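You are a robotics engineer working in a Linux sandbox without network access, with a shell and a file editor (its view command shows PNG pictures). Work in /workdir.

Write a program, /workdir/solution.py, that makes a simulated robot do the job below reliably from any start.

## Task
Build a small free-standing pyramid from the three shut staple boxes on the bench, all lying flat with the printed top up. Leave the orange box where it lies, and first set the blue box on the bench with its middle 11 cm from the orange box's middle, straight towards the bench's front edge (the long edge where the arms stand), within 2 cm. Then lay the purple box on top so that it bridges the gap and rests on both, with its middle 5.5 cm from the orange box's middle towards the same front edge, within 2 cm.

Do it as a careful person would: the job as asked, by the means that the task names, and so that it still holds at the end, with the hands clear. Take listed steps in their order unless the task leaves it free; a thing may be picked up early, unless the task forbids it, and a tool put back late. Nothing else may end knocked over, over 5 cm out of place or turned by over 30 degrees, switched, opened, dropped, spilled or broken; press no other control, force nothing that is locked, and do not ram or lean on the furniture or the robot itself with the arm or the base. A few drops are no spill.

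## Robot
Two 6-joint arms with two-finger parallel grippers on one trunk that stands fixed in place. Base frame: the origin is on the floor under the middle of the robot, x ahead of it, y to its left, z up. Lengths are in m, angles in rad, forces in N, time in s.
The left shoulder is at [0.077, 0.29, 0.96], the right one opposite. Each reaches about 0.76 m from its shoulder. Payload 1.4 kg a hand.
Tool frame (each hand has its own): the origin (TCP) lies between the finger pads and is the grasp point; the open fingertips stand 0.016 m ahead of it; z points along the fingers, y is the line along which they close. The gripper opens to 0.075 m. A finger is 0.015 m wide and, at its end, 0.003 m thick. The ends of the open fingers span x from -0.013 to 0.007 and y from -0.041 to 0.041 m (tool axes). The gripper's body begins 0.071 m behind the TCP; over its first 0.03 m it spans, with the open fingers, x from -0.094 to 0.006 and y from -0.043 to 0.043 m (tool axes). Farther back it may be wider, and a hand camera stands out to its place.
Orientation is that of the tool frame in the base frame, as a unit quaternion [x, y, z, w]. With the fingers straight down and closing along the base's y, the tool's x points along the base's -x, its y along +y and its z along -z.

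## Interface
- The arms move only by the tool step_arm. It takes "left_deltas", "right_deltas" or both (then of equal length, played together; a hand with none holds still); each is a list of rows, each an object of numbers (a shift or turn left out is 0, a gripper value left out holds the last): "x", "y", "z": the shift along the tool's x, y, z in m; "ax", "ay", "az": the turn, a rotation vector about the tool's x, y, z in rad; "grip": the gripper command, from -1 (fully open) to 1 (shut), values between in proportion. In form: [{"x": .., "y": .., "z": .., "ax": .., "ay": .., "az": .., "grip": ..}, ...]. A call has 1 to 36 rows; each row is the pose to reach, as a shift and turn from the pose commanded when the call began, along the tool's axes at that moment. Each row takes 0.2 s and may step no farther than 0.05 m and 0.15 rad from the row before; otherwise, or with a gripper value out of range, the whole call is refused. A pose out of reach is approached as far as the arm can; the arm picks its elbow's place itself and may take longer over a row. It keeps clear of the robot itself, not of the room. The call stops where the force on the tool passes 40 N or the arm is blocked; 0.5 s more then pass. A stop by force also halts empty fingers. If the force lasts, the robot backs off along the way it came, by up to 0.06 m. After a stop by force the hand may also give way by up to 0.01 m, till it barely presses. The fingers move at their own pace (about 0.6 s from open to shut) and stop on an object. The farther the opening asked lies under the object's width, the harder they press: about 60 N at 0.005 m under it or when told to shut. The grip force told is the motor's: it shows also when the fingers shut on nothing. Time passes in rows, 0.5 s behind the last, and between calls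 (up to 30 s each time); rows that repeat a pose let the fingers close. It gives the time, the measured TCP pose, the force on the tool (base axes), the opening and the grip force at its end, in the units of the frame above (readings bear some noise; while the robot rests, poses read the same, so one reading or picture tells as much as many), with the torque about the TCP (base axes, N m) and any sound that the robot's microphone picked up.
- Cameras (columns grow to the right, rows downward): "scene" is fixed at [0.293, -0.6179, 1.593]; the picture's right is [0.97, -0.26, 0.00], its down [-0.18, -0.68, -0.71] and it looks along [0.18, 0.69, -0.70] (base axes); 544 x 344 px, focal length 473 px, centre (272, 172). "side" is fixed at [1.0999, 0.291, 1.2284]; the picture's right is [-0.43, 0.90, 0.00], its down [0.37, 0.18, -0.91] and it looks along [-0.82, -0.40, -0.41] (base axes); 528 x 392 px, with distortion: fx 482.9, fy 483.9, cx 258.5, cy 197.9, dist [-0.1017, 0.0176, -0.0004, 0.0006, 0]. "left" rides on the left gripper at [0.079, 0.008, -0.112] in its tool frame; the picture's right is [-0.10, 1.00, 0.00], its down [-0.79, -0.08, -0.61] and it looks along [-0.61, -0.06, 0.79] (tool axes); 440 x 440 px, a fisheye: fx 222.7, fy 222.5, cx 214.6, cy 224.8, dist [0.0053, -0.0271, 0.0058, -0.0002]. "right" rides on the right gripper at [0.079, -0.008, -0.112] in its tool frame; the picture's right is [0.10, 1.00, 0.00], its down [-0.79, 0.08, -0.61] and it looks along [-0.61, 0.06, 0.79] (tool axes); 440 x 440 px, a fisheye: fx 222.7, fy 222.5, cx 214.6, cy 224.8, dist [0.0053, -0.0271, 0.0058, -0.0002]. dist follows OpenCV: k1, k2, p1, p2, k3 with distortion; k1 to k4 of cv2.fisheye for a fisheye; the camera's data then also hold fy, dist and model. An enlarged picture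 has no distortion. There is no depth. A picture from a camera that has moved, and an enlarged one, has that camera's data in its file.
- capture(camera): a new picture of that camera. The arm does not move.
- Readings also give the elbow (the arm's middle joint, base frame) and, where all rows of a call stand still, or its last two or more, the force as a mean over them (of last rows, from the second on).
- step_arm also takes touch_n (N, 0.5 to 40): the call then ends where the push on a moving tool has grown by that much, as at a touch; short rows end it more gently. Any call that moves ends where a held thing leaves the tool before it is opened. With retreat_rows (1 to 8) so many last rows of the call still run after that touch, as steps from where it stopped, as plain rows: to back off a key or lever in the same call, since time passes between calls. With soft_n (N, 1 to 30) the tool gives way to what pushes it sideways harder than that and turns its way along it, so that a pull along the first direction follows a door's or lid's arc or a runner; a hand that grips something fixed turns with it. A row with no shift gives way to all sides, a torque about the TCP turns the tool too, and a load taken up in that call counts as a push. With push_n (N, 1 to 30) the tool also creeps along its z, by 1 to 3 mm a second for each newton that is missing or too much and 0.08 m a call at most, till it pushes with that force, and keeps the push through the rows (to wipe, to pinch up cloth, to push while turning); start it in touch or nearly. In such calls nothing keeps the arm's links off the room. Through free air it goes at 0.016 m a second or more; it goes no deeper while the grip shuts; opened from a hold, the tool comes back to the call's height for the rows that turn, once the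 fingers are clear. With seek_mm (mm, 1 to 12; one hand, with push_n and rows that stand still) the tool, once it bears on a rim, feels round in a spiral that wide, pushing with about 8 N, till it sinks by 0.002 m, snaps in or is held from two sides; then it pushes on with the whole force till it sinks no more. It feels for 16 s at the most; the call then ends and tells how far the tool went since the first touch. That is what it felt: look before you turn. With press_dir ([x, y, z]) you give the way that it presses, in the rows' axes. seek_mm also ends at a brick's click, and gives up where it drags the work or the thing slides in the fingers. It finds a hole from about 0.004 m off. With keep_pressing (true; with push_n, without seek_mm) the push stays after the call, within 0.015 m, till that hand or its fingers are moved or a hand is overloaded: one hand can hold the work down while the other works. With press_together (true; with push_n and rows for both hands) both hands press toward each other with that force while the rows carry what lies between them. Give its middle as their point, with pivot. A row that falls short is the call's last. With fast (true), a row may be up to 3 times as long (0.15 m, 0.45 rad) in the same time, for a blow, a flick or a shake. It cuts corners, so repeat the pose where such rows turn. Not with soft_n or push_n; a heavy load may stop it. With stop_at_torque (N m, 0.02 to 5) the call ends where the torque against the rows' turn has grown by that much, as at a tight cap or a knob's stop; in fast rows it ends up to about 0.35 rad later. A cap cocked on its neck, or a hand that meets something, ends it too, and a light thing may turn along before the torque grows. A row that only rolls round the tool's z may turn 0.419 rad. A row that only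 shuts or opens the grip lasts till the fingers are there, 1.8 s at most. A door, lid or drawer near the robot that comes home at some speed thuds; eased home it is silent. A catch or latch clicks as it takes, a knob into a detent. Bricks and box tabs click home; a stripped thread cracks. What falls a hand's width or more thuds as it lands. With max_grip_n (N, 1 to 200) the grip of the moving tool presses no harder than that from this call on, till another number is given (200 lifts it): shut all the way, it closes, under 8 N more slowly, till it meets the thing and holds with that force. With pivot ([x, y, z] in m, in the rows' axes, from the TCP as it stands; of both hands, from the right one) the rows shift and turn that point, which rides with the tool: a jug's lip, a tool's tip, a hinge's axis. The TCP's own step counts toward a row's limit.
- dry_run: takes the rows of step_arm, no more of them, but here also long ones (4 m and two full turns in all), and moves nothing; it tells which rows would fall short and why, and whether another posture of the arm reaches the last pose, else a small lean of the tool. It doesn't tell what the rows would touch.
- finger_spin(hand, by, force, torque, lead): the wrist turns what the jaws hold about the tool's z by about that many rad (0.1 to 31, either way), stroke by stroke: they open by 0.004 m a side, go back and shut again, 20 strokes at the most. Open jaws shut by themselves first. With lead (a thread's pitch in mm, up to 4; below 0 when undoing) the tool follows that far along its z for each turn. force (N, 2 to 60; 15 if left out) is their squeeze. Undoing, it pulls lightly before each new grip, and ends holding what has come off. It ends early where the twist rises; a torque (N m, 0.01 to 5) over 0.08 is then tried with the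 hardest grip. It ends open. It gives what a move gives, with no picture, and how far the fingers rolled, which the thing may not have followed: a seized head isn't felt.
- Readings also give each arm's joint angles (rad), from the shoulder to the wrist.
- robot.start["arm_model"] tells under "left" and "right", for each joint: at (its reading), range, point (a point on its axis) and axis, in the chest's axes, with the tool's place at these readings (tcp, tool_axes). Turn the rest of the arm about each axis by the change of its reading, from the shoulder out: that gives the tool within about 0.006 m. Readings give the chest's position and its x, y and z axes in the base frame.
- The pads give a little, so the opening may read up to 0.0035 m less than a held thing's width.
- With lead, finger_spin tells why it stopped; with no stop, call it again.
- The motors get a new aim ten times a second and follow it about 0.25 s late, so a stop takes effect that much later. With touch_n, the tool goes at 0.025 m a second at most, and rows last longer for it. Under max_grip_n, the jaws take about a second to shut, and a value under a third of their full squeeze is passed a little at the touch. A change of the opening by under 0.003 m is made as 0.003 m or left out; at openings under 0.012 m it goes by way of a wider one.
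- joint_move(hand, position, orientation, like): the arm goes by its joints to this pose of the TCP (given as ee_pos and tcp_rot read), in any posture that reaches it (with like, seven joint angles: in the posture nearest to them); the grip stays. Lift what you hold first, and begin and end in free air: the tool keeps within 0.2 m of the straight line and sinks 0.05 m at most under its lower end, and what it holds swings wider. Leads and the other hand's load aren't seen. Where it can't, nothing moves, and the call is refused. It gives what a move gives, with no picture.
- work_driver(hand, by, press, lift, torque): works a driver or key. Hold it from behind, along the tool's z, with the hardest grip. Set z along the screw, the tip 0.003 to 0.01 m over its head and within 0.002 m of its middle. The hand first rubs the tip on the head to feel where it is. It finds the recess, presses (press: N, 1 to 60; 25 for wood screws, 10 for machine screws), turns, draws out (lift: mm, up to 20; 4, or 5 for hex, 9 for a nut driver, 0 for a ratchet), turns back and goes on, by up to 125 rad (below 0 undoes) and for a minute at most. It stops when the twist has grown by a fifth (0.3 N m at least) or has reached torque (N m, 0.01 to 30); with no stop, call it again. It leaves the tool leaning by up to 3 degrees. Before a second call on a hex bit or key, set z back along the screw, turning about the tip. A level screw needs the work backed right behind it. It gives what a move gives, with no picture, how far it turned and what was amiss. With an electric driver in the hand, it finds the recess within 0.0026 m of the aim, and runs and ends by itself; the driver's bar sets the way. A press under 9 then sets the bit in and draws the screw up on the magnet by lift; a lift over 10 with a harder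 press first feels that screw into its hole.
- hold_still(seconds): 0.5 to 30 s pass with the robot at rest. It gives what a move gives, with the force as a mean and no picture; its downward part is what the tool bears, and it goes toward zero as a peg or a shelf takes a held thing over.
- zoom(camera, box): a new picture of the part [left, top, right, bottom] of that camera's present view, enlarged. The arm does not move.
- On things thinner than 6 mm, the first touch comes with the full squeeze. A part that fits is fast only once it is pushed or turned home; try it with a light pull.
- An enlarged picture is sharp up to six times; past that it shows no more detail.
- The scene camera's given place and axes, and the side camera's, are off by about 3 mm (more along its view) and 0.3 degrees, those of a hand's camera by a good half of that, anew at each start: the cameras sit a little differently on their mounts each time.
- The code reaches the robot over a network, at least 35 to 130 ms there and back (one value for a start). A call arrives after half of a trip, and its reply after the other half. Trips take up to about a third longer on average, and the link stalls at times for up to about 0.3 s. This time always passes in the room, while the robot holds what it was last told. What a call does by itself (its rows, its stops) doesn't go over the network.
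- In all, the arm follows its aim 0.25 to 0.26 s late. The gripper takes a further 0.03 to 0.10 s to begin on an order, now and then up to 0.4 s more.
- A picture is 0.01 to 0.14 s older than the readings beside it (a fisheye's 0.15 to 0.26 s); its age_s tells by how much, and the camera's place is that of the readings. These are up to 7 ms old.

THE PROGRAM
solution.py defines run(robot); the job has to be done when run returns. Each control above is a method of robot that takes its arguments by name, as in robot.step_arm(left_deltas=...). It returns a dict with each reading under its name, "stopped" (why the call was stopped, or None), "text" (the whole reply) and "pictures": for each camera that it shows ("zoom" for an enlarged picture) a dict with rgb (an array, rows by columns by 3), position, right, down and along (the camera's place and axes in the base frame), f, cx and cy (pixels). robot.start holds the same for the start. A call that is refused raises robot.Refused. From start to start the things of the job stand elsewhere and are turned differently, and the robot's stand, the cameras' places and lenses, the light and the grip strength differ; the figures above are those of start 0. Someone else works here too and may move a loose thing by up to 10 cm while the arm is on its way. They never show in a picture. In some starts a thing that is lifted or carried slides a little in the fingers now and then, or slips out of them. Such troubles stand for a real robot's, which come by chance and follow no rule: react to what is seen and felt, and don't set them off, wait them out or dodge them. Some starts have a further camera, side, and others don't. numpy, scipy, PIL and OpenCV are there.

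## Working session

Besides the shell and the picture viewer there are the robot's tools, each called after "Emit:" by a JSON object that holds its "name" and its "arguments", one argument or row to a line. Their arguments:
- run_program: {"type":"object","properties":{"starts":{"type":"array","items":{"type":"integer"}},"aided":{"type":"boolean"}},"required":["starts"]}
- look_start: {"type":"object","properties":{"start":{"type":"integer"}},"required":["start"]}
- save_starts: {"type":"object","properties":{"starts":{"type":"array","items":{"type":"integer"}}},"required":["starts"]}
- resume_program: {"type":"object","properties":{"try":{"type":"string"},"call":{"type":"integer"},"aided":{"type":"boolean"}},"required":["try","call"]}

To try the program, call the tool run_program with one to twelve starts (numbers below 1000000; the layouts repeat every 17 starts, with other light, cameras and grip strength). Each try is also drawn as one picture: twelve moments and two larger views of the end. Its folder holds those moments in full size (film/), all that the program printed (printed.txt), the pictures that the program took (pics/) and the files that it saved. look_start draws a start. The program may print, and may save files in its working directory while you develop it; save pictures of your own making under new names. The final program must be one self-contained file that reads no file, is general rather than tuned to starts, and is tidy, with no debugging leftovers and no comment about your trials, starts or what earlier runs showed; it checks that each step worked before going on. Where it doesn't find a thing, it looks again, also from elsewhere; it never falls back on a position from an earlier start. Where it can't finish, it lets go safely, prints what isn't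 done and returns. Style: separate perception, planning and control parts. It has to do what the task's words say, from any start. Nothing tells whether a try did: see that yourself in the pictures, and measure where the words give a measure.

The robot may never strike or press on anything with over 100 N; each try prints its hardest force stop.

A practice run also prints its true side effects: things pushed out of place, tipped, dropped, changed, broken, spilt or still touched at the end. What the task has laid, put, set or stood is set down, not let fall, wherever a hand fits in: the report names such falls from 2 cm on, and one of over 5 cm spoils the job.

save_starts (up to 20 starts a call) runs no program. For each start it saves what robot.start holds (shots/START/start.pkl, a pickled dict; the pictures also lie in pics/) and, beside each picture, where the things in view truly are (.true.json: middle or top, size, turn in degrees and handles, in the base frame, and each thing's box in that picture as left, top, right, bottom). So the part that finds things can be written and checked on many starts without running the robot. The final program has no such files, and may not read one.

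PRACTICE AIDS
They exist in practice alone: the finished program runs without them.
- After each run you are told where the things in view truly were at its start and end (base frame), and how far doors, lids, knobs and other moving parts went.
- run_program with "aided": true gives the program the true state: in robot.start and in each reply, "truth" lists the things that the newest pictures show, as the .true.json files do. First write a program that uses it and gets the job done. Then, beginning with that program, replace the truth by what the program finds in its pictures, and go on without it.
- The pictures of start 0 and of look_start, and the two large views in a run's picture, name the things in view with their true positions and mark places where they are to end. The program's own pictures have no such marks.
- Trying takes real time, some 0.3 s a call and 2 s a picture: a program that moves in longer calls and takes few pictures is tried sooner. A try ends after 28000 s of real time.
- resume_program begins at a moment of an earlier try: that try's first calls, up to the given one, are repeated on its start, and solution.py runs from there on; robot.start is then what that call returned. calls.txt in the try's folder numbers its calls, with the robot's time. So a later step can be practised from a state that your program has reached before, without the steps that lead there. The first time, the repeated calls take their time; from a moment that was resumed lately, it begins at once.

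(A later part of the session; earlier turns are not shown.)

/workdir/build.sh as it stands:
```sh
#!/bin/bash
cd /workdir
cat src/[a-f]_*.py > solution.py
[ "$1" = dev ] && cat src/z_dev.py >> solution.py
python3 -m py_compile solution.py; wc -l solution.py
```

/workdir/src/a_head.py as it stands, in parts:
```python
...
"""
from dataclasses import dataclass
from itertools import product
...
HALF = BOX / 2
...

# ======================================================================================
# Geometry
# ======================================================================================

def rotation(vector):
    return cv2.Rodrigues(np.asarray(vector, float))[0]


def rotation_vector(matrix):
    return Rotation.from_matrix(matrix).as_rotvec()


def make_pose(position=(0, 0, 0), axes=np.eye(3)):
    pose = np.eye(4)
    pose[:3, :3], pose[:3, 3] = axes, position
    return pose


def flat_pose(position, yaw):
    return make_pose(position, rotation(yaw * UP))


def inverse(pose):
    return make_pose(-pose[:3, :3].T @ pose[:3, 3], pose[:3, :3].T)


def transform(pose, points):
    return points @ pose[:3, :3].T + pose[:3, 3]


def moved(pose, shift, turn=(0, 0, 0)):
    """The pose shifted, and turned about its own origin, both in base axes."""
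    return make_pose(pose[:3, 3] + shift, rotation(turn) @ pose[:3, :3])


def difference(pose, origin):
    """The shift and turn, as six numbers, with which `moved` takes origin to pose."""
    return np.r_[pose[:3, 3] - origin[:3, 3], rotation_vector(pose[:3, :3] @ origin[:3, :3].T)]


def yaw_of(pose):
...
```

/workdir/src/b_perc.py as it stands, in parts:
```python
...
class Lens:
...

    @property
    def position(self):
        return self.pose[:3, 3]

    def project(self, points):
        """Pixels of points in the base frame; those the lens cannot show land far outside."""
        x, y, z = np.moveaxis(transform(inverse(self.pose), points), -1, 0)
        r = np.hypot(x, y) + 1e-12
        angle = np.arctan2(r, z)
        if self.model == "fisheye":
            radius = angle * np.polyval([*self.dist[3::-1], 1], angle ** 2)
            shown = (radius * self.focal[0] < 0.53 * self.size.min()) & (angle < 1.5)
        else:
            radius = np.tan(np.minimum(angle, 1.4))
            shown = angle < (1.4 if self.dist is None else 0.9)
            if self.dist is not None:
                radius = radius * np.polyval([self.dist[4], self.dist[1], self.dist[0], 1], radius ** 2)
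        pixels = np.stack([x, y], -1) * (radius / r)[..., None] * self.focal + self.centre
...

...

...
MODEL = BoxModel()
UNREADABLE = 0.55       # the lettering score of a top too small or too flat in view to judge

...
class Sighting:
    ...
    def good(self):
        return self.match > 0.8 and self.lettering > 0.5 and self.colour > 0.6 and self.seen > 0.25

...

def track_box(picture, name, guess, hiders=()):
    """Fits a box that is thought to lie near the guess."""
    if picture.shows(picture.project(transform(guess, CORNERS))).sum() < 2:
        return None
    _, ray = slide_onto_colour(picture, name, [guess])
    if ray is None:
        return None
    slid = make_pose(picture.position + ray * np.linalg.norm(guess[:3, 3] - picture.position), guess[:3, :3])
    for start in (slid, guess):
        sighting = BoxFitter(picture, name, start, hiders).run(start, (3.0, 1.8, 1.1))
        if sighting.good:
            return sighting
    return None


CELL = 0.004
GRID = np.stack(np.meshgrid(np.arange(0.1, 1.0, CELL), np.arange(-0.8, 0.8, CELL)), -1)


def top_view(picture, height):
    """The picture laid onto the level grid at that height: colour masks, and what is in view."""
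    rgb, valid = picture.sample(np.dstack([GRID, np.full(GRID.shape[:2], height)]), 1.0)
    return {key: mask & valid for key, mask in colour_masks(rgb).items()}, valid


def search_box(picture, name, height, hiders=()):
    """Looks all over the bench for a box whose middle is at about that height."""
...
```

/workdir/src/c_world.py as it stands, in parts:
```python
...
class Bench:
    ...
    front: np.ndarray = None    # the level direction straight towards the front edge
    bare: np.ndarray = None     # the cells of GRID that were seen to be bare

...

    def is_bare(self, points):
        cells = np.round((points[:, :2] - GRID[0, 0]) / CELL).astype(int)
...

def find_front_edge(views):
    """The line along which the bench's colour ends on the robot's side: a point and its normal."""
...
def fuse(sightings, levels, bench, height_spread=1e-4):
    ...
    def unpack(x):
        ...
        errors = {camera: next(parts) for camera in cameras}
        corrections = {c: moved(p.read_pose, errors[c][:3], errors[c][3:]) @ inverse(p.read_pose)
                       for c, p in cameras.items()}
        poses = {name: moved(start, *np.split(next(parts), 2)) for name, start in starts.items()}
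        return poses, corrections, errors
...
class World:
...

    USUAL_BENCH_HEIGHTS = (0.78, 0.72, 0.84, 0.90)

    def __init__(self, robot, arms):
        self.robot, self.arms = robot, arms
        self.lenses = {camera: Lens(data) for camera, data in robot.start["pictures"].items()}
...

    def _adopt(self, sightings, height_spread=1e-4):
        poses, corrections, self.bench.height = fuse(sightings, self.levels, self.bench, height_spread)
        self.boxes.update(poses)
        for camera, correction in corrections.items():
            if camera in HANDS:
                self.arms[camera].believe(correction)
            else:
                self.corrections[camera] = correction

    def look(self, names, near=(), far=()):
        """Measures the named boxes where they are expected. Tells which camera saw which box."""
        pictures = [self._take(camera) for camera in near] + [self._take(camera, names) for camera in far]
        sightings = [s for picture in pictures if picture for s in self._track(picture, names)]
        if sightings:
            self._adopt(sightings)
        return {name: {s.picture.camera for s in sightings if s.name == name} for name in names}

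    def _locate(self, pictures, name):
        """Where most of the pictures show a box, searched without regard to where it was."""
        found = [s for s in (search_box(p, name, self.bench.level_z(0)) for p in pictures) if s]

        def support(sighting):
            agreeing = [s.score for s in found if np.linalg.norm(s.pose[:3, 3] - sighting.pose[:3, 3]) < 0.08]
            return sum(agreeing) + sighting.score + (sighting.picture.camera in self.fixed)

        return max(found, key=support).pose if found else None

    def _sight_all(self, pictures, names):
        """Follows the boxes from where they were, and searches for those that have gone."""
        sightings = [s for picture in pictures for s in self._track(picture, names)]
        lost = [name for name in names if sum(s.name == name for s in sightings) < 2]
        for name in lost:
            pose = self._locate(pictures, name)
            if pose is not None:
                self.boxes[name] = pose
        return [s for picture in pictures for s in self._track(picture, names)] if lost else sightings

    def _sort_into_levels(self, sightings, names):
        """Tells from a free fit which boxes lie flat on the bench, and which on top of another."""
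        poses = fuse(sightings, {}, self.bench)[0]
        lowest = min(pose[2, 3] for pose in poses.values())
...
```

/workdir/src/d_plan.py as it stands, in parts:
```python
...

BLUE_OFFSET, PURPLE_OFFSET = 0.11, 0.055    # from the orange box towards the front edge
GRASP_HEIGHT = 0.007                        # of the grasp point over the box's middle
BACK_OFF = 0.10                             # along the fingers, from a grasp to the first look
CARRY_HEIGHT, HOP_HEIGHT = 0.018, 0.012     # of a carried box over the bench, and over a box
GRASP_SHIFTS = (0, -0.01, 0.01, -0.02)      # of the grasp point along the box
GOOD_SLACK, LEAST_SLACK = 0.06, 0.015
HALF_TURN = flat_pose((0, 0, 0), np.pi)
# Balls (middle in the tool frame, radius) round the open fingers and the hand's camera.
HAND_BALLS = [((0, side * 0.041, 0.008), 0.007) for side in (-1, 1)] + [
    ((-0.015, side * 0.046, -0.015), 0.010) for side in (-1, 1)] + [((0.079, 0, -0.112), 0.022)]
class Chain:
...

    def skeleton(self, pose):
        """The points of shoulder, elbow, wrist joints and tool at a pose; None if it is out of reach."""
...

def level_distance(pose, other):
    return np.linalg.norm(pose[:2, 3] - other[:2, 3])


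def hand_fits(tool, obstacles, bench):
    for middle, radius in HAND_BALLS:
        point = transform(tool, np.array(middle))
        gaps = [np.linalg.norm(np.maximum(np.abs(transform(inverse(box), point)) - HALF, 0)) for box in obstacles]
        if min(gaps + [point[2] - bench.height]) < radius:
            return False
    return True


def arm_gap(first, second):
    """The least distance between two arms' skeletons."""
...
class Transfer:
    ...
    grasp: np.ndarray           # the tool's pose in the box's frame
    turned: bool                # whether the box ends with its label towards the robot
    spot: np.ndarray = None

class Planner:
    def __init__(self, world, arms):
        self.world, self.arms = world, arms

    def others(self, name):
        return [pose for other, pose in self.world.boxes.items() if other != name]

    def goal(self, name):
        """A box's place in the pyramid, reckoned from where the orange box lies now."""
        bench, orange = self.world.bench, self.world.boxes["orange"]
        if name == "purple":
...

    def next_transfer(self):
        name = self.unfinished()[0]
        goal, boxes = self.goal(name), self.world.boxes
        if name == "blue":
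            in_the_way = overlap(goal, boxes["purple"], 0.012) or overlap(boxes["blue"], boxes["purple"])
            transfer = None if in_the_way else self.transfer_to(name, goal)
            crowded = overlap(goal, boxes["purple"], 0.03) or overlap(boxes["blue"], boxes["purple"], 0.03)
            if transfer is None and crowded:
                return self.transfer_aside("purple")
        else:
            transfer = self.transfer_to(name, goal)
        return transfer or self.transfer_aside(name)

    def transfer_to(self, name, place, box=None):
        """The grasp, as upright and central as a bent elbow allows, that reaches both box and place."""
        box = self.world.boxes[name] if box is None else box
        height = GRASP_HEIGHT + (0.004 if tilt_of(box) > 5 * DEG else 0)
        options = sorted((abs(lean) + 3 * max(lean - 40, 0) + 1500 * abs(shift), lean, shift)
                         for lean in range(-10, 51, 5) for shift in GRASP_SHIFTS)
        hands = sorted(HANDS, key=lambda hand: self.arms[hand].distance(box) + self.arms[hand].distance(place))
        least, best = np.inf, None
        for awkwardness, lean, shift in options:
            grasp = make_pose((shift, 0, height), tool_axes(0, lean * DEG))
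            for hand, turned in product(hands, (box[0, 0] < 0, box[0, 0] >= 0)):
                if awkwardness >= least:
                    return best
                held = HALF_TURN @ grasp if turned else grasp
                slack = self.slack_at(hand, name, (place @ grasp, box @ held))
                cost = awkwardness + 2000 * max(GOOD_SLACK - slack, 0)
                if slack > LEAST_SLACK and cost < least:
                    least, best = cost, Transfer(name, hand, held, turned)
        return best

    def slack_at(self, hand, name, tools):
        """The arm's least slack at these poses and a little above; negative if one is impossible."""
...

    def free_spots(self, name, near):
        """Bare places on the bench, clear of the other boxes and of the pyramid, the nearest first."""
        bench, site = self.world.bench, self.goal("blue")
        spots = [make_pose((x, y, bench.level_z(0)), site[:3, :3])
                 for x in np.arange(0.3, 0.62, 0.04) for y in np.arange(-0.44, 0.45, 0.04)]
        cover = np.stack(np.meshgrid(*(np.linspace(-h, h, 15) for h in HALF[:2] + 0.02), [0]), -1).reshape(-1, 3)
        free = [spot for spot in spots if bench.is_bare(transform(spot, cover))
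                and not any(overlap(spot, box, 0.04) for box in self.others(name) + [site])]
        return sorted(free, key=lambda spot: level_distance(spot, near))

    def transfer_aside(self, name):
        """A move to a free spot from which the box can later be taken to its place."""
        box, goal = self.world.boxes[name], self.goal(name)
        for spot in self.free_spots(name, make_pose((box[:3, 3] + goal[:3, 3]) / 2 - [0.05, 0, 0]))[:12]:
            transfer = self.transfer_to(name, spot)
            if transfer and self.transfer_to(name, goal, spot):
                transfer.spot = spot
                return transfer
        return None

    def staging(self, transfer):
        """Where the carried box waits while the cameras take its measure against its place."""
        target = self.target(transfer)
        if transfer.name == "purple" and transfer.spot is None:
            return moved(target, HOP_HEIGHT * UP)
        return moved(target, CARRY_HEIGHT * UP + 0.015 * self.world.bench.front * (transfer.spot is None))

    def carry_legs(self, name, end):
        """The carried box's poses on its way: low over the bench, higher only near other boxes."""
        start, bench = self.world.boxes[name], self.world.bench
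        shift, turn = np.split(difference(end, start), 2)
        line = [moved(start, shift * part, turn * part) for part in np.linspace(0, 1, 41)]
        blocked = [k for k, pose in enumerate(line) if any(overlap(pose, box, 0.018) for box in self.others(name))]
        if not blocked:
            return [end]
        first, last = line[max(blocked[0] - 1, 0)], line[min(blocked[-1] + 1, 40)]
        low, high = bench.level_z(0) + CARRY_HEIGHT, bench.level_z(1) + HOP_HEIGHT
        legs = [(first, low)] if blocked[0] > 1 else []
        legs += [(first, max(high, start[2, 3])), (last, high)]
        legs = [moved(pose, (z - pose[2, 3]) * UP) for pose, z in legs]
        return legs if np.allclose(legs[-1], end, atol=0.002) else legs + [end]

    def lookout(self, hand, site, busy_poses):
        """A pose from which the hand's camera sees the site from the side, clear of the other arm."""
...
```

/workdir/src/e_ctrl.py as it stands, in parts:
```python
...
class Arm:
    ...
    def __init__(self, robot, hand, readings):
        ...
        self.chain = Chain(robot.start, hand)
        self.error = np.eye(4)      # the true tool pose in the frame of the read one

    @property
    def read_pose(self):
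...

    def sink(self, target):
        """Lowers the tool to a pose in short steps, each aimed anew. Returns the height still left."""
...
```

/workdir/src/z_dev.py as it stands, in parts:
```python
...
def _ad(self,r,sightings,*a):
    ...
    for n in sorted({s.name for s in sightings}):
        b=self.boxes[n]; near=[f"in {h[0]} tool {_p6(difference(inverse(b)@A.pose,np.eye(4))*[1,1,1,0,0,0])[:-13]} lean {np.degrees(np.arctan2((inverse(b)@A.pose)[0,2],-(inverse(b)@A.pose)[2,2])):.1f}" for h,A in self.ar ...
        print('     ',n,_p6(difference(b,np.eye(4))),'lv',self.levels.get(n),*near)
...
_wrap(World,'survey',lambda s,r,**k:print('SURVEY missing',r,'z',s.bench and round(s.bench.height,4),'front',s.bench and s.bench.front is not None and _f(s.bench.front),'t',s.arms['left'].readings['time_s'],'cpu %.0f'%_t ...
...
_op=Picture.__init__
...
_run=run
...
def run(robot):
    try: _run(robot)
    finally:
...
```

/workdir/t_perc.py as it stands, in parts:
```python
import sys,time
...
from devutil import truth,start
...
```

View /workdir/m1.png

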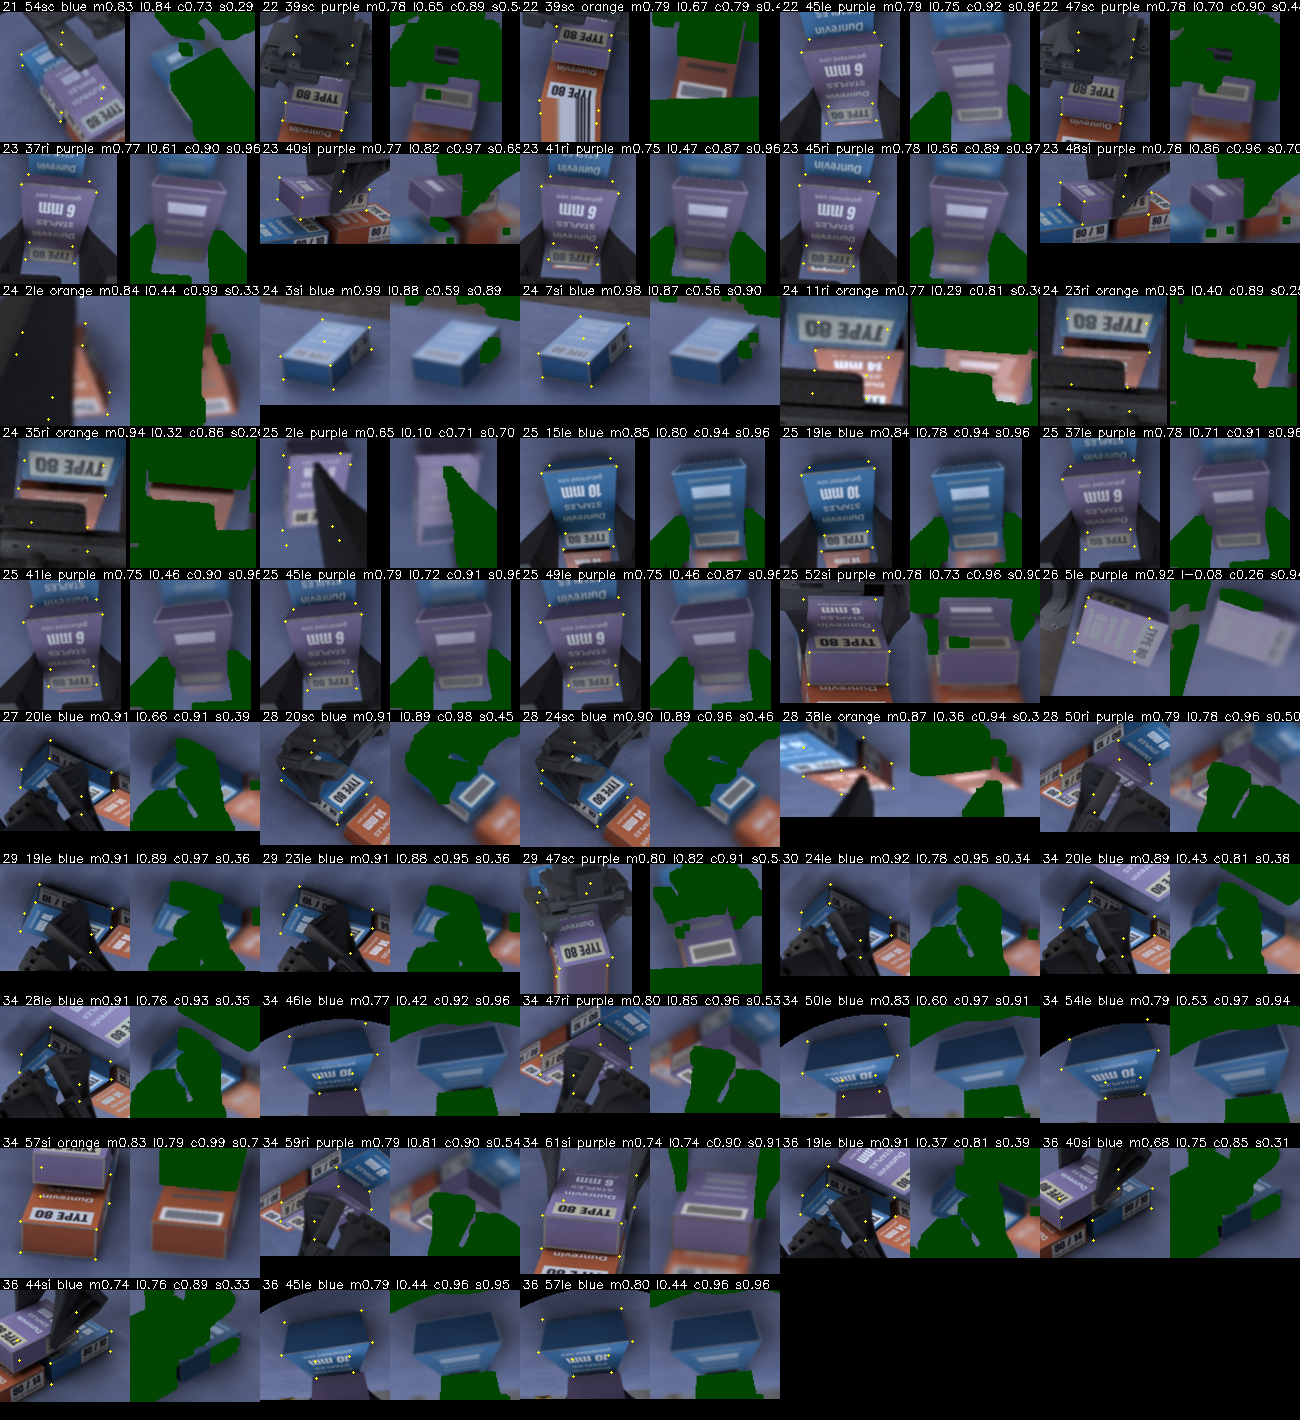

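```bash
cd /workdir && export OMP_NUM_THREADS=1 OPENBLAS_NUM_THREADS=1; cp -r src src_v2; cat > ed.py <<'E'
def sub(p,old,new):
    s=open(p).read(); assert s.count(old)==1,(p,old,s.count(old)); open(p,'w').write(s.replace(old,new))
def between(p,a,b,new):
    s=open(p).read(); i=s.index(a); j=s.index(b,i) if b else len(s); open(p,'w').write(s[:i]+new+s[j:])
E
python - <<'E'
from ed import *
P='src/b_perc.py'
sub(P,"return self.match > 0.8 and self.lettering > 0.5 and self.colour > 0.6 and self.seen > 0.25",
      "return (self.match > 0.75 and self.lettering > 0.5 and self.match + self.lettering > 1.34\n                and self.colour > 0.5 and self.seen > 0.25)")
between(P,"def track_box(","CELL = ",'''def track_box(picture, name, guess, hiders=()):
    """Fits a box that is thought to lie near the guess."""
    if picture.shows(picture.project(transform(guess, CORNERS))).sum() < 2:
        return None
    _, ray = slide_onto_colour(picture, name, [guess])
    if ray is None:
        return None
    slid = make_pose(picture.position + ray * np.linalg.norm(guess[:3, 3] - picture.position), guess[:3, :3])
    found = []
    for start, sigmas in ((guess, FINE), (slid, COARSE_TO_FINE), (guess, COARSE_TO_FINE)):
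        sighting = BoxFitter(picture, name, start, hiders).run(start, sigmas)
        found += [sighting] if sighting.good else []
        if found and (sighting.lettering > 0.72 or sigmas is not FINE):
            break
    return max(found, key=lambda s: s.score, default=None)


def shows_bare_bench(picture, pose):
    """Whether the picture shows the bench where a box ought to be."""
    rgb, valid = picture.sample(transform(pose, box_cover(-0.008)), 1.0)
    return (colour_masks(rgb)["bench"] & valid).mean() > 0.6


''')
between(P,"def search_box(",None,'''def search_box(picture, name, height, tilts=((0, 0, 0),)):
    """Looks all over the bench for a box whose middle is at about that height."""
    mask = np.uint8(top_view(picture, height)[0][name])
    mask = cv2.morphologyEx(mask, cv2.MORPH_OPEN, np.ones((2, 2), np.uint8))
    mask = cv2.morphologyEx(mask, cv2.MORPH_CLOSE, np.ones((5, 5), np.uint8))
    count, labels, stats, _ = cv2.connectedComponentsWithStats(mask)
    sizes = stats[:, cv2.CC_STAT_AREA] * CELL ** 2 / (BOX[0] * BOX[1])
    blobs = sorted((k for k in range(1, count) if 0.15 < sizes[k] < 6), key=lambda k: -min(sizes[k], 1.5))
    found = []
    for blob, tilt in product(blobs[:3], tilts):
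        middle = np.r_[GRID[labels == blob].mean(0), height]
        poses = [flat_pose(middle, yaw * DEG) @ make_pose(axes=rotation(tilt)) for yaw in range(0, 180, 12)]
        pose, ray = slide_onto_colour(picture, name, poses)
        if pose is None or ray[2] > -0.05:
            continue
        pose[:3, 3] = picture.position + ray * (height - picture.position[2]) / ray[2]
        found += [BoxFitter(picture, name, start, ()).run(start, COARSE_TO_FINE) for start in (pose, pose @ HALF_TURN)]
    return max((s for s in found if s.good and s.match > 0.8 and s.lettering > 0.62),
               key=lambda s: s.score, default=None)
''')
sub(P,"UNREADABLE = 0.55 ","COARSE_TO_FINE, FINE = (3.0, 1.8, 1.1), (1.5, 1.1)      # blurs of a fit, in pixels of its patch\nUNREADABLE = 0.55 ")

P='src/a_head.py'
open(P,'a').write('''

def level_distance(pose, other):
    return np.linalg.norm(pose[:2, 3] - other[:2, 3])


def box_cover(margin):
    """A grid of points over a box's outline, grown by the margin, in the box's frame."""
    x, y = np.meshgrid(*(np.linspace(-half, half, 15) for half in HALF[:2] + margin))
    return np.stack([x, y, np.zeros_like(x)], -1)


HALF_TURN = flat_pose((0, 0, 0), np.pi)
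''')

P='src/c_world.py'
between(P,"    def is_bare(self, points):","def find_front_edge",'''    def is_free(self, pose, margin):
        """Whether a box there, grown by the margin, would cover nothing but the bench and the boxes."""
        cells = np.round((transform(pose, box_cover(margin))[..., :2] - GRID[0, 0]) / CELL).astype(int)
        inside = ((cells >= 0) & (cells < GRID.shape[1::-1])).all()
        return inside and self.free[cells[..., 1], cells[..., 0]].mean() > 0.97


''')
sub(P,"    bare: np.ndarray = None     # the cells of GRID that were seen to be bare","    free: np.ndarray = None     # the cells of GRID that hold nothing, unless it is one of the boxes")
sub(P,"""        corrections = {c: moved(p.read_pose, errors[c][:3], errors[c][3:]) @ inverse(p.read_pose)
                       for c, p in cameras.items()}
""","""        corrections = {c: moved(p.pose if c in HANDS else p.read_pose, *np.split(errors[c], 2)) @ inverse(p.read_pose)
                       for c, p in cameras.items()}
""")
between(P,"    def _adopt(self",None,'''    def _adopt(self, sightings, height_spread=1e-4):
        """Takes the sightings in, but for those of a hand that would have to be wildly off."""
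        while sightings:
            poses, corrections, height = fuse(sightings, self.levels, self.bench, height_spread)
            wild = [c for c in corrections if c in HANDS and not self.arms[c].is_plausible(corrections[c])]
            if not wild:
                self.bench.height = height
                self.boxes.update(poses)
                for camera, correction in corrections.items():
                    if camera in HANDS:
                        self.arms[camera].believe(correction)
                    else:
                        self.corrections[camera] = correction
                break
            sightings = [s for s in sightings if s.picture.camera not in wild]
        return {s.name for s in sightings}

    def look(self, names, hand, all_round=False, held=None):
        """Measures boxes where they are expected, with a hand's camera or with all cameras.

        A box that has left its place is searched for. Returns the names of the boxes seen.
        """
        others = [camera for camera in self.lenses if camera != hand] if all_round else []
        pictures = [p for p in [self._take(hand)] + [self._take(camera, names) for camera in others] if p]
        sightings = [s for picture in pictures for s in self._track(picture, names)]
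        unseen = set(names) - {s.name for s in sightings}
        if all_round and any(shows_bare_bench(p, self.boxes[name]) for p in pictures for name in unseen):
            return set(NAMES) - self.survey(held)
        return self._adopt(sightings)

    def _locate(self, pictures, name):
        """Where most of the pictures show a box, searched without regard to where it was."""
        height = self.bench.level_z(0)
        found = [s for s in (search_box(p, name, height) for p in pictures) if s]
        if not found and name in self.boxes:
            found = [s for s in (search_box(p, name, height + HALF[2], self.LEANING) for p in pictures) if s]

        def support(sighting):
            agreeing = [s.score for s in found if np.linalg.norm(s.pose[:3, 3] - sighting.pose[:3, 3]) < 0.08]
            return sum(agreeing) + sighting.score + (sighting.picture.camera in self.fixed)

        return max(found, key=support).pose if found else None

    def _sight_all(self, pictures):
        """Follows the boxes from where they were, and searches for those that few cameras see there."""
        def follow(names):
            return [s for picture in pictures for s in self._track(picture, names)]

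        sightings = follow(NAMES)
        counts = {name: sum(s.name == name for s in sightings) for name in NAMES}
        doubtful = [name for name in NAMES if counts[name] < 2]
        for name in doubtful:
            before, pose = self.boxes.get(name), self._locate(pictures, name)
            if pose is not None:
                self.boxes[name] = pose
                if counts[name] and len(follow([name])) < counts[name]:
                    self.boxes[name] = before
        return follow(NAMES) if doubtful else sightings

    def _sort_into_levels(self, sightings, held, first):
        """Tells from a free fit which boxes lie flat on the bench, and which on top of another."""
        poses = fuse(sightings, {}, self.bench)[0]
        lowest = min(pose[2, 3] for pose in poses.values()) if first else self.bench.level_z(0)
        for name in set(poses) - {held}:
            self.levels.pop(name, None)
            if tilt_of(poses[name]) < 8 * DEG:
                self.levels[name] = int(poses[name][2, 3] - lowest > 0.6 * BOX[2])

    def _map_bench(self, pictures):
        views = []
        for picture in pictures:
            picture.pose = self._correction(picture.camera) @ picture.read_pose
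            masks, valid = top_view(picture, self.bench.height)
            views.append((masks["bench"], valid))
        grid = np.dstack([GRID, np.full(GRID.shape[:2], self.bench.level_z(0))])
        by_boxes = [(np.abs(transform(inverse(box), grid)[..., :2]) < HALF[:2] + 0.035).all(-1)
                    for box in self.boxes.values()]
        self.bench.free = np.any([bare for bare, _ in views] + by_boxes, axis=0)
        if self.bench.front is None:
            self.bench.edge, self.bench.front = find_front_edge(views) or (None, None)

    def survey(self, held=None):
        """Looks for all boxes with all cameras. Returns the names of those that were not found."""
        pictures = [self._take(camera) for camera in self.lenses]
        first = self.bench is None
        for height in self.USUAL_BENCH_HEIGHTS if first else [self.bench.height]:
            self.bench = Bench(height) if first else self.bench
            sightings = self._sight_all(pictures)
            if sightings:
                break
        else:
            self.bench = None if first else self.bench
            return set(NAMES)
        self._sort_into_levels(sightings, held, first)
        seen = self._adopt(sightings, 0.05 if first else 1e-4)
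        self._map_bench(pictures)
        return set(NAMES) - seen
''')
sub(P,"    USUAL_BENCH_HEIGHTS = (0.78, 0.72, 0.84, 0.90)\n","""    USUAL_BENCH_HEIGHTS = (0.78, 0.72, 0.84, 0.90)
    # Tilts of a box that has one edge on the bench and leans on another box.
    LEANING = np.array([(30, 0, 0), (-30, 0, 0), (0, 22, 0), (0, -22, 0)]) * DEG
""")

P='src/d_plan.py'
between(P,"BLUE_OFFSET, PURPLE","# Balls",'''BLUE_OFFSET, PURPLE_OFFSET = 0.11, 0.055    # from the orange box towards the front edge
GRASP_HEIGHT = 0.007                        # of the grasp point over the box's middle
GRASP_SHIFTS = (0, -0.01, 0.01, -0.02)      # of the grasp point along the box
BACK_OFF = 0.10                             # along the fingers, from a grasp to the first look
GOOD_SLACK, LEAST_SLACK = 0.052, 0.015      # see Chain.slack
LONGEST_LEG = 0.16                          # that a box is carried between two looks
# Clearances of a carried box: over the bench, over a box, over other things and over its place.
CARRY_HEIGHT, HOP_HEIGHT, CLUTTER_HEIGHT, HOVER_HEIGHT = 0.018, 0.012, 0.08, 0.008
''')
between(P,"def level_distance","def arm_gap",'''def top_of(pose):
    return transform(pose, CORNERS)[:, 2].max()


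def hand_fits(tool, obstacles, bench, margin=0.0):
    for middle, radius in HAND_BALLS:
        point = transform(tool, np.array(middle))
        gaps = [np.linalg.norm(np.maximum(np.abs(transform(inverse(box), point)) - HALF, 0)) for box in obstacles]
        if min(gaps + [point[2] - bench.height]) < radius + margin:
            return False
    return True


''')
between(P,"class Planner:","    def others",'''class Planner:
    def __init__(self, world, arms):
        self.world, self.arms = world, arms
        self.failures = Counter()

    def note_failure(self, transfer):
        """Makes a grasp that did not work a little less welcome next time."""
        self.failures[transfer.name, transfer.hand, transfer.lean] += 1

''')
sub(P,"    turned: bool  ","    lean: int                   # of the tool, in degrees\n    turned: bool  ")
between(P,"    def next_transfer(self):","    def slack_at",'''    def next_transfer(self):
        name = self.unfinished()[0]
        goal, boxes = self.goal(name), self.world.boxes
        if name == "purple":
            return self.transfer_to(name, goal) or self.transfer_aside(name)

        def purple_within(margin):
            return overlap(goal, boxes["purple"], margin) or overlap(boxes["blue"], boxes["purple"], margin - 0.012)

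        transfer = None if purple_within(0.012) else self.transfer_to(name, goal)
        return transfer or self.transfer_aside("purple" if purple_within(0.04) else name)

    def transfer_to(self, name, place, box=None):
        """The grasp, as upright and central as a bent elbow allows, that reaches both box and place."""
        box = self.world.boxes[name] if box is None else box
        height = GRASP_HEIGHT + (0.005 if tilt_of(box) > 5 * DEG else 0)
        options = sorted((abs(lean) + 0.5 * max(lean - 40, 0) ** 2 + 1200 * abs(shift), lean, shift)
                         for lean in range(-10, 51, 5) for shift in GRASP_SHIFTS)
        hands = sorted(HANDS, key=lambda hand: self.arms[hand].distance(box) + self.arms[hand].distance(place))
        least, best = np.inf, None
        for awkwardness, lean, shift in options:
            grasp = make_pose((shift, 0, height), tool_axes(0, lean * DEG))
            for hand, turned in product(hands, (box[0, 0] < 0, box[0, 0] >= 0)):
                if awkwardness >= least:
                    return best
                held = HALF_TURN @ grasp if turned else grasp
                slack = self.slack_at(hand, name, (place @ grasp, box @ held))
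                cost = awkwardness + 2000 * max(GOOD_SLACK - slack, 0) + 12 * self.failures[name, hand, lean]
                if slack > LEAST_SLACK and cost < least:
                    least, best = cost, Transfer(name, hand, held, lean, turned)
        return best

''')
between(P,"    def free_spots(self","    def lookout(",'''    def free_spots(self, name, near):
        """Free places on the bench, clear of the other boxes and of the pyramid, the nearest first."""
        bench, site = self.world.bench, self.goal("blue")
        spots = [make_pose((x, y, bench.level_z(0)), site[:3, :3])
                 for x in np.arange(0.3, 0.62, 0.04) for y in np.arange(-0.44, 0.45, 0.04)]
        taken = self.others(name) + [site, moved(site, 0.1 * bench.front)]
        free = [spot for spot in spots if bench.is_free(spot, 0.02) and (bench.edge - spot[:3, 3]) @ bench.front > 0.07
                and not any(overlap(spot, box, 0.04) for box in taken)]
        return sorted(free, key=lambda spot: level_distance(spot, near))

    def transfer_aside(self, name):
        """A move to a free spot from which the box can later be taken to its place."""
        box, goal = self.world.boxes[name], self.goal(name)
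        for spot in self.free_spots(name, make_pose((box[:3, 3] + goal[:3, 3]) / 2 - [0.05, 0, 0]))[:12]:
            transfer = self.transfer_to(name, spot) if level_distance(spot, box) > 0.03 else None
            if transfer and self.transfer_to(name, goal, spot):
                transfer.spot = spot
                return transfer
        return None

    def present_grasp(self, transfer):
        return inverse(self.world.boxes[transfer.name]) @ self.arms[transfer.hand].pose

    def hindrance(self, transfer):
        """Why the carried box cannot go on to its place; None if it can."""
        name, target, grasp = transfer.name, self.target(transfer), self.present_grasp(transfer)
        slid = difference(grasp, transfer.grasp)
        if abs(grasp[0, 3]) > 0.04 or grasp[2, 3] > HALF[2] + 0.005 or np.linalg.norm(slid[3:]) > 20 * DEG:
            return f"the {name} box has slid too far in the fingers"
        if name == "purple" and transfer.spot is None:
            if not self.in_place("blue", 0.015):
                return "the blue box is no longer in its place"
        elif any(overlap(target, box, 0.003) for box in self.others(name)):
            return f"the place of the {name} box is taken"
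        if self.slack_at(transfer.hand, name, [moved(target @ grasp, HOVER_HEIGHT * UP)]) < LEAST_SLACK / 2:
            return f"the place of the {name} box is out of reach"
        return None

    def refuge(self, transfer, origin):
        """The nearest spot where the carried box can be put down; at worst where it came from."""
        name, bench, box = transfer.name, self.world.bench, self.world.boxes[transfer.name]
        turn, grasp = HALF_TURN if transfer.turned else np.eye(4), self.present_grasp(transfer)
        below = flat_pose((*box[:2, 3], bench.level_z(0)), yaw_of(box @ turn))
        here = bench.is_free(below, 0) and not any(overlap(below, other, 0.004) for other in self.others(name))
        for spot in [below] * bool(here) + self.free_spots(name, box)[:20]:
            if self.slack_at(transfer.hand, name, [moved(spot @ turn @ grasp, HOVER_HEIGHT * UP)]) > 0:
                return spot
        return origin @ turn

    def least_height(self, transfer, pose):
        """How high the middle of the carried box has to be at a place, for box and hand to pass."""
        bench, others = self.world.bench, self.others(transfer.name)
        if not bench.is_free(pose, 0.005):
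            return bench.level_z(0) + CLUTTER_HEIGHT
        floor = max([top_of(box) for box in others if overlap(pose, box, 0.018)], default=bench.height)
        height = max(floor + HOP_HEIGHT, bench.height + CARRY_HEIGHT) + HALF[2]
        tool = moved(pose, (height - pose[2, 3]) * UP) @ self.present_grasp(transfer)
        rises = np.arange(0, 0.06, 0.01)
        return height + next((rise for rise in rises if hand_fits(moved(tool, rise * UP), others, bench, 0.006)), 0.06)

    def next_leg(self, transfer):
        """The carried box's next pose on its way: low over the bench, higher only near other things."""
        box, target = self.world.boxes[transfer.name], self.target(transfer)
        if level_distance(box, target) < 0.025:
            rise = target[2, 3] + HOVER_HEIGHT - box[2, 3]
            return moved(box, rise * UP) if rise > 0.005 else moved(target, HOVER_HEIGHT * UP)
        beside_orange = transfer.name == "blue" and transfer.spot is None
        end = moved(target, 0.015 * self.world.bench.front) if beside_orange else target
        shift, turn = np.split(difference(end, box), 2)
        distance = level_distance(box, end)
        parts = np.linspace(0, 1 / np.ceil(distance / LONGEST_LEG), int(min(distance, LONGEST_LEG) / 0.01) + 2)
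        line = [flat_pose(box[:3, 3] + shift * part, yaw_of(box) + turn[2] * part) for part in parts]
        heights = [self.least_height(transfer, pose) for pose in line]
        free = next((k for k, height in enumerate(heights) if height > box[2, 3] + 0.006), len(line))
        if free < min(4, len(line)):
            return moved(box, (max(heights[:4]) - box[2, 3]) * UP)
        return moved(line[free - 1], (max(heights[:free]) - line[free - 1][2, 3]) * UP)

    def hovers(self, transfer, tolerance):
        """Whether the carried box is right over its place, and level."""
        error = difference(moved(self.target(transfer), HOVER_HEIGHT * UP), self.world.boxes[transfer.name])
        return (np.linalg.norm(error[:2]) < tolerance and abs(error[2]) < 0.005 + tolerance
                and np.linalg.norm(error[3:]) < tolerance / HALF[0])

''')
sub('src/a_head.py',"from dataclasses","from collections import Counter\nfrom dataclasses")

P='src/e_ctrl.py'
between(P,"    @property\n    def holding","    def skeleton",'''    @property
    def opening(self):
        return self.readings[f"{self.hand}_opening"]

    @property
    def holds_box(self):
        return self.gripping and abs(self.opening - BOX[1]) < 0.007

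    def is_plausible(self, correction):
        """Whether the hand can truly be that far from where it is read."""
        error = difference(correction @ self.read_pose, self.read_pose)
        return np.linalg.norm(error[:3]) < 0.045 and np.linalg.norm(error[3:]) < 14 * DEG

    def believe(self, correction):
        self.error = inverse(self.read_pose) @ correction @ self.read_pose

''')
sub(P,"        self.error = np.eye(4)      # the true tool pose in the frame of the read one\n","        self.error = np.eye(4)      # the true tool pose in the frame of the read one\n        self.gripping = False\n")
between(P,"    def sink(self",None,'''    def creep(self, target):
        """Goes up or down to a pose in short steps, each aimed anew. Returns the height left.

        Where something holds the tool up, the steps that it did not follow are taken back,
        so that it does not spring aside when it comes free.
        """
        way = UP if target[2, 3] > self.pose[2, 3] else -UP

        def ahead(pose):
            return (pose[:3, 3] - self.pose[:3, 3]) @ way

        ordered, touches = self.pose, 0
        for _ in range(20):
            left = ahead(target)
            if left < 0.001 or touches > 1 or ahead(ordered) > (0.006 if left < 0.003 else 0.022):
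                break
            step = np.clip(left + 0.001, 0.004, 0.011)
            aim = moved(target, (step - left) * way)
            ordered = ordered @ inverse(self.pose) @ aim
            stopped = self.move(aim, NEAR_SPEED, touch_n=TOUCH_FORCE)
            followed = ahead(aim) < step / 2
            touches = touches + 1 if stopped and not followed else 0
            ordered = self.pose if stopped or followed else ordered
        if ahead(ordered) > 0.003:
            self.move(self.pose @ inverse(ordered) @ self.pose, NEAR_SPEED)
        return ahead(target)

    def wait(self):
        self._send([{}] * 4)

    def shut(self):
        self.gripping = True
        self._send([{"grip": SHUT}], max_grip_n=GRIP_FORCE)
        self._send([{"grip": SHUT}])

    def open(self):
        self.gripping = False
        for _ in range(3):
            self._send([{"grip": OPEN}])
            if self.opening > BOX[1] + 0.008:
                break
''')

open('src/f_job.py','w').write('''

# ======================================================================================
# The job
# ======================================================================================

class Job:
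    MAX_ROUNDS = 14
    TRAVEL_HEIGHT = 0.09    # of an empty hand over the bench
    # Places (x, y to the arm's side, lean in degrees) from which the hands look for a missing box.
    VIEWPOINTS = ((0.36, 0.30, 0), (0.42, 0.16, 15), (0.42, 0.42, 15), (0.28, 0.20, -10))

    def __init__(self, robot):
        readings = dict(robot.start)
        self.arms = {hand: Arm(robot, hand, readings) for hand in HANDS}
        self.world = World(robot, self.arms)
        self.planner = Planner(self.world, self.arms)
        self.mishaps = (Trouble, robot.Refused, np.linalg.LinAlgError, cv2.error, ValueError)

    # ---- Empty hands ----

    def is_low(self, arm):
        return arm.pose[2, 3] < self.world.bench.height + self.TRAVEL_HEIGHT - 0.01

    def withdraw(self, arm):
        """Takes the fingers up past the box's sides, then back to where the camera sees it."""
        start = arm.pose
        arm.creep(moved(start, 0.03 * UP))
        arm.go(moved(start, 0.13 * unit(UP - start[:3, 2])), FREE_SPEED)

    def travel(self, arm, target):
        """Takes an empty hand to a pose, high enough to pass over the boxes."""
        if self.is_low(arm):
            self.withdraw(arm)
        rise = max(self.world.bench.height + self.TRAVEL_HEIGHT - target[2, 3], 0)
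        arm.go(moved(target, rise * UP), FREE_SPEED, 0.02)

    def find_boxes(self):
        """Surveys the bench, from other places as well if something is not found."""
        for viewpoint in (None, *self.VIEWPOINTS):
            if viewpoint:
                x, y, lean = viewpoint
                for arm, side in zip(self.arms.values(), (1, -1)):
                    z = max(arm.pose[2, 3], arm.chain.points[1, 2] + 0.04)
                    arm.go(make_pose((x, side * y, z), tool_axes(0, lean * DEG)), FREE_SPEED)
            missing = [f"the {name} box" for name in sorted(self.world.survey())]
            if self.world.bench is None or self.world.bench.front is None:
                missing.append("the bench's front edge")
            if not missing:
                return
        raise Trouble("not found: " + ", ".join(missing))

    def post_lookout(self, transfer):
        """Puts the idle hand where it is out of the way and its camera sees the place."""
        box, target = self.world.boxes[transfer.name], self.planner.target(transfer)
        tools = [pose @ transfer.grasp for pose in (box, target)]
        site = target[:3, 3] if transfer.spot is not None else self.planner.goal("purple")[:3, 3]
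        idle = other_hand(transfer.hand)
        lookout = self.planner.lookout(idle, site, tools + [backed_off(tool, BACK_OFF) for tool in tools])
        self.travel(self.arms[idle], lookout)

    # ---- Picking up ----

    def check_unmoved(self, before):
        for name, pose in before.items():
            change = difference(self.world.boxes[name], pose)
            if np.linalg.norm(change[:2]) > 0.02 or abs(change[5]) > 12 * DEG:
                raise Trouble(f"the {name} box has been moved")

    def aim(self, transfer, height, tolerance):
        """Brings the tool to a height over the grasp by its own camera. Tells if that saw the box."""
        arm, world, name = self.arms[transfer.hand], self.world, transfer.name
        before = {name: world.boxes[name]}
        for attempt in range(6):
            if not world.look([name], arm.hand):
                return False
            self.check_unmoved(before)
            box = world.boxes[name]
            target = moved(box @ transfer.grasp, height * UP)
            error = difference(inverse(box) @ target, inverse(box) @ arm.pose)
            leeway = 1 + attempt / 6
            if (np.abs(error[:3]) < leeway * np.array(tolerance)).all() and np.linalg.norm(error[3:]) < leeway * 2.5 * DEG:
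                return True
            arm.go(target, NEAR_SPEED)
        raise Trouble(f"the {arm.hand} hand does not get to the {name} box")

    def pick(self, transfer):
        arm, world, name = self.arms[transfer.hand], self.world, transfer.name
        before, over = dict(world.boxes), 0.038
        self.travel(arm, backed_off(world.boxes[name] @ transfer.grasp, BACK_OFF))
        if name not in world.look(NAMES, arm.hand, all_round=True):
            raise Trouble(f"the {name} box is out of sight")
        self.check_unmoved(before)
        arm.go(moved(world.boxes[name] @ transfer.grasp, over * UP), CARRY_SPEED)
        if not self.aim(transfer, over, (0.005, 0.002, 0.005)):
            raise Trouble(f"the {name} box is not under the hand")
        if arm.creep(world.boxes[name] @ transfer.grasp) > 0.008:
            raise Trouble(f"the fingers do not get down round the {name} box")
        self.aim(transfer, 0, (0.006, 0.005, 0.004))
        arm.shut()
        if not arm.holds_box:
            raise Trouble(f"the fingers missed the {name} box")
        world.levels.pop(name, None)

    # ---- Carrying and setting down ----

    def move_held(self, transfer, pose):
        """Moves the held box to a pose, again while it is left too low or too high."""
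        arm, boxes, name = self.arms[transfer.hand], self.world.boxes, transfer.name
        grasp = self.planner.present_grasp(transfer)
        for _ in range(3):
            stopped = arm.move(pose @ grasp, CARRY_SPEED if level_distance(pose, boxes[name]) > 0.03 else NEAR_SPEED)
            boxes[name] = arm.pose @ inverse(grasp)
            if not arm.holds_box:
                raise Trouble(f"the {name} box slipped out of the fingers")
            if stopped:
                raise Trouble(f"the {name} box was stopped on its way: {stopped}")
            if abs(boxes[name][2, 3] - pose[2, 3]) < 0.005:
                break

    def lower_held(self, transfer, place):
        arm, grasp = self.arms[transfer.hand], self.planner.present_grasp(transfer)
        arm.creep(place @ grasp)
        self.world.boxes[transfer.name] = arm.pose @ inverse(grasp)

    def measure_held(self, transfer):
        """Measures the held box and the boxes near it or its place, in the same pictures."""
        world, name = self.world, transfer.name
        places = world.boxes[name], self.planner.target(transfer)
        near = [n for n in NAMES if min(level_distance(world.boxes[n], place) for place in places) < 0.2]
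        world.look(near, transfer.hand, all_round=True, held=name)
        if not self.arms[transfer.hand].holds_box:
            raise Trouble(f"the {name} box slipped out of the fingers")

    def carry(self, transfer, watching=True):
        """Takes the held box, leg by leg, till it hovers right over its place."""
        boxes, planner, tolerance = self.world.boxes, self.planner, 0.003 if watching else 0.008
        for _ in range(16):
            leg = planner.next_leg(transfer)
            only_rises = level_distance(leg, boxes[transfer.name]) < 1e-6
            self.move_held(transfer, leg)
            if only_rises:
                continue
            if watching:
                self.measure_held(transfer)
                hindrance = planner.hindrance(transfer)
                if hindrance:
                    raise Trouble(hindrance)
            if planner.hovers(transfer, tolerance):
                return
            if level_distance(leg, planner.target(transfer)) < 0.01:
                tolerance += 0.0005
        raise Trouble(f"the {transfer.name} box does not get to its place")

    def place(self, transfer):
        arm, planner = self.arms[transfer.hand], self.planner
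        for _ in range(3):
            self.carry(transfer)
            self.lower_held(transfer, moved(planner.target(transfer), -0.001 * UP))
            self.measure_held(transfer)
            error = difference(planner.target(transfer), self.world.boxes[transfer.name])
            if np.linalg.norm(error[:2]) < 0.008 and abs(error[2]) < 0.005:
                arm.open()
                self.withdraw(arm)
                return
        raise Trouble(f"the {transfer.name} box does not come to rest in its place")

    def let_go(self, transfer, origin):
        """Sets down whatever the hand still holds, on the bare bench if it can, and frees the hand."""
        arm, boxes, name = self.arms[transfer.hand], self.world.boxes, transfer.name
        if arm.gripping:
            arm.wait()
        if arm.holds_box:
            with suppress(*self.mishaps):
                self.world.look([name], arm.hand)
                transfer.spot = self.planner.refuge(transfer, origin)
                if level_distance(boxes[name], transfer.spot) > 0.005:
                    self.carry(transfer, watching=False)
        if arm.gripping and arm.opening > 0.008:
            fall = self.world.bench.level_z(0) - boxes[name][2, 3]
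            self.lower_held(transfer, moved(boxes[name], (min(fall, 0) - 0.006) * UP))
            arm.open()
        if self.is_low(arm):
            self.withdraw(arm)
        if arm.gripping:
            arm.open()

    # ---- The whole ----

    def move_box(self, transfer):
        origin = self.world.boxes[transfer.name]
        try:
            self.post_lookout(transfer)
            self.pick(transfer)
            self.place(transfer)
        except self.mishaps:
            self.planner.note_failure(transfer)
            self.let_go(transfer, origin)
            raise

    def build(self):
        """Moves one box after the other till the cameras show the pyramid. Returns those left over."""
        unfinished, idle_rounds = ["blue", "purple"], 0
        for rounds_left in range(self.MAX_ROUNDS, -1, -1):
            idle_rounds += 1
            try:
                self.find_boxes()
                unfinished = self.planner.unfinished()
                if not unfinished or not rounds_left:
                    break
                transfer = self.planner.next_transfer()
                if transfer is None:
                    raise Trouble(f"no hand can take the {unfinished[0]} box to its place")
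                idle_rounds = 0
                self.move_box(transfer)
            except self.mishaps as mishap:
                print(f"Trouble: {mishap}")
            if idle_rounds == 3:
                break
        return unfinished


def run(robot):
    unfinished = Job(robot).build()
    for name in unfinished:
        print(f"Not done: the {name} box is not seen to lie in its place.")
    if not unfinished:
        print("Done: the blue box lies in front of the orange one, and the purple box bridges both.")
''')
sub('src/a_head.py',"from dataclasses","from contextlib import suppress\nfrom dataclasses")
P='src/z_dev.py'
sub(P,"_wrap(Planner,'next_transfer'","_wrap(Arm,'creep',lambda s,r,t:print('  crept, left %.1f'%(r*1000)))\n_wrap(Planner,'next_transfer'")
sub(P,"{_p6(difference(inverse(b)@A.pose,np.eye(4))*[1,1,1,0,0,0])[:-13]}","{_f((inverse(b)@A.pose)[:3,3])}")
sub(P,"    try: _run(robot)\n","    if 'noside' in _OPT: robot.start['pictures'].pop('side',None)\n    try: _run(robot)\n")
open('build.sh','w').write('''#!/bin/bash
cd /workdir
cat src/[a-f]_*.py > solution.py
if [ "$1" = dev ]; then echo "_OPT='$*'.split()" >> solution.py; cat src/z_dev.py >> solution.py; fi
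python3 -m py_compile solution.py; wc -l solution.py
''')
E
sed -i "s/'done'/'Done'/" slides.py; ./build.sh dev noside; python -m pyflakes solution.py 2>&1 | head; cat > t_legs.py <<'E'
import sys,time,glob
exec(''.join(open(f).read() for f in sorted(glob.glob('src/[a-f]_*.py'))))
from devutil import truth,start
class Fake:
    Refused=KeyError
    def __init__(s,d): s.start=d
    def capture(s,camera): return {'pictures':{camera:s.start['pictures'][camera]}}
for s in range(int(sys.argv[1]),int(sys.argv[2])):
    d=start(s); d['pictures'].pop('side'); j=Job(Fake(d)); m=j.world.survey(); W=j.world; P=j.planner; out=f'{s} {m or ""}'
    for n in ('blue','purple'):
        r=P.next_transfer(); P.present_grasp=lambda t:t.grasp; out+=f' | {r.name[0]} {r.hand[0]} {r.lean} {r.grasp[0,3]}:'
        for k in range(12):
            leg=P.next_leg(r); out+=f' {level_distance(leg,W.boxes[n])*1000:.0f}@{(leg[2,3]-W.bench.level_z(0))*1000:.0f}'; W.boxes[n]=leg
            if P.hindrance(r): out+=P.hindrance(r)
            if P.hovers(r,0.003): break
        W.boxes[n]=P.target(r)
    print(out,flush=True)
E
python t_legs.py 0 17
```

```text
1453 solution.py
python3.13: No module named pyflakes
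0  | b r 45 -0.02: 0@18 106@18 106@18 15@8 | p l 45 -0.02: 0@18 29@18 0@42 115@42
1  | b l 30 0.0: 0@18 112@18 112@18 15@8 | p l 40 0.0: 0@18 124@18 0@42 124@42
2  | b r 40 -0.01: 0@18 127@18 127@18 127@18 15@8 | p l 50 -0.02: 0@42 116@42
3  | b r 15 0.0: 0@18 144@18 144@18 15@8 | p r 30 0.0: 0@18 113@18 0@42 127@42
4  | b r 0 0.0: 0@18 150@18 15@8 | p r 15 0.0: 0@18 101@18 0@42 101@42
5  | b r 0 0.0: 0@18 120@18 120@18 120@18 15@8 | p l 0 0.0: 0@18 90@18 0@42 101@42
6  | b r 0 0.0: 0@18 107@18 107@18 15@8 | p r 0 0.0: 0@18 129@18 0@42 129@42
7  | b r 0 0.0: 0@18 121@18 121@18 15@8 | p l 40 0.0: 0@18 131@18 28@18 0@42 103@42
8  | b l 5 0.0: 0@18 133@18 133@18 15@8 | p l 0 0.0: 0@18 99@18 0@42 99@42
9  | b r 40 0.0: 0@18 107@18 107@18 107@18 15@8 | p l 10 0.0: 0@18 119@18 0@42 119@42
10  | b r 45 0.0: 0@18 143@18 143@18 15@8 | p l 40 0.0: 0@18 118@18 0@42 118@42
11  | b r 35 0.0: 0@18 156@18 156@18 15@8 | p l 45 0.0: 0@18 71@18 0@42 114@42
12  | b r 30 0.0: 0@18 111@18 111@18 15@8 | p l 40 0.0: 0@18 47@18 0@42 91@42 91@42
13  | b r 45 0.0: 0@18 155@18 155@18 15@8 | p l 20 0.0: 0@18 137@18 29@18 0@42 108@42
14  | b r 20 0.0: 0@18 49@18 0@42 88@42 15@8 | p l 45 -0.02: 0@18 108@18 0@42 108@42
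15  | b r 40 0.0: 0@18 126@18 126@18 15@8 | p l 15 0.0: 0@18 59@18 0@42 108@42
16  | b l 0 0.0: 0@18 86@18 86@18 15@8 | p l 5 0.0: 0@42 135@42
```

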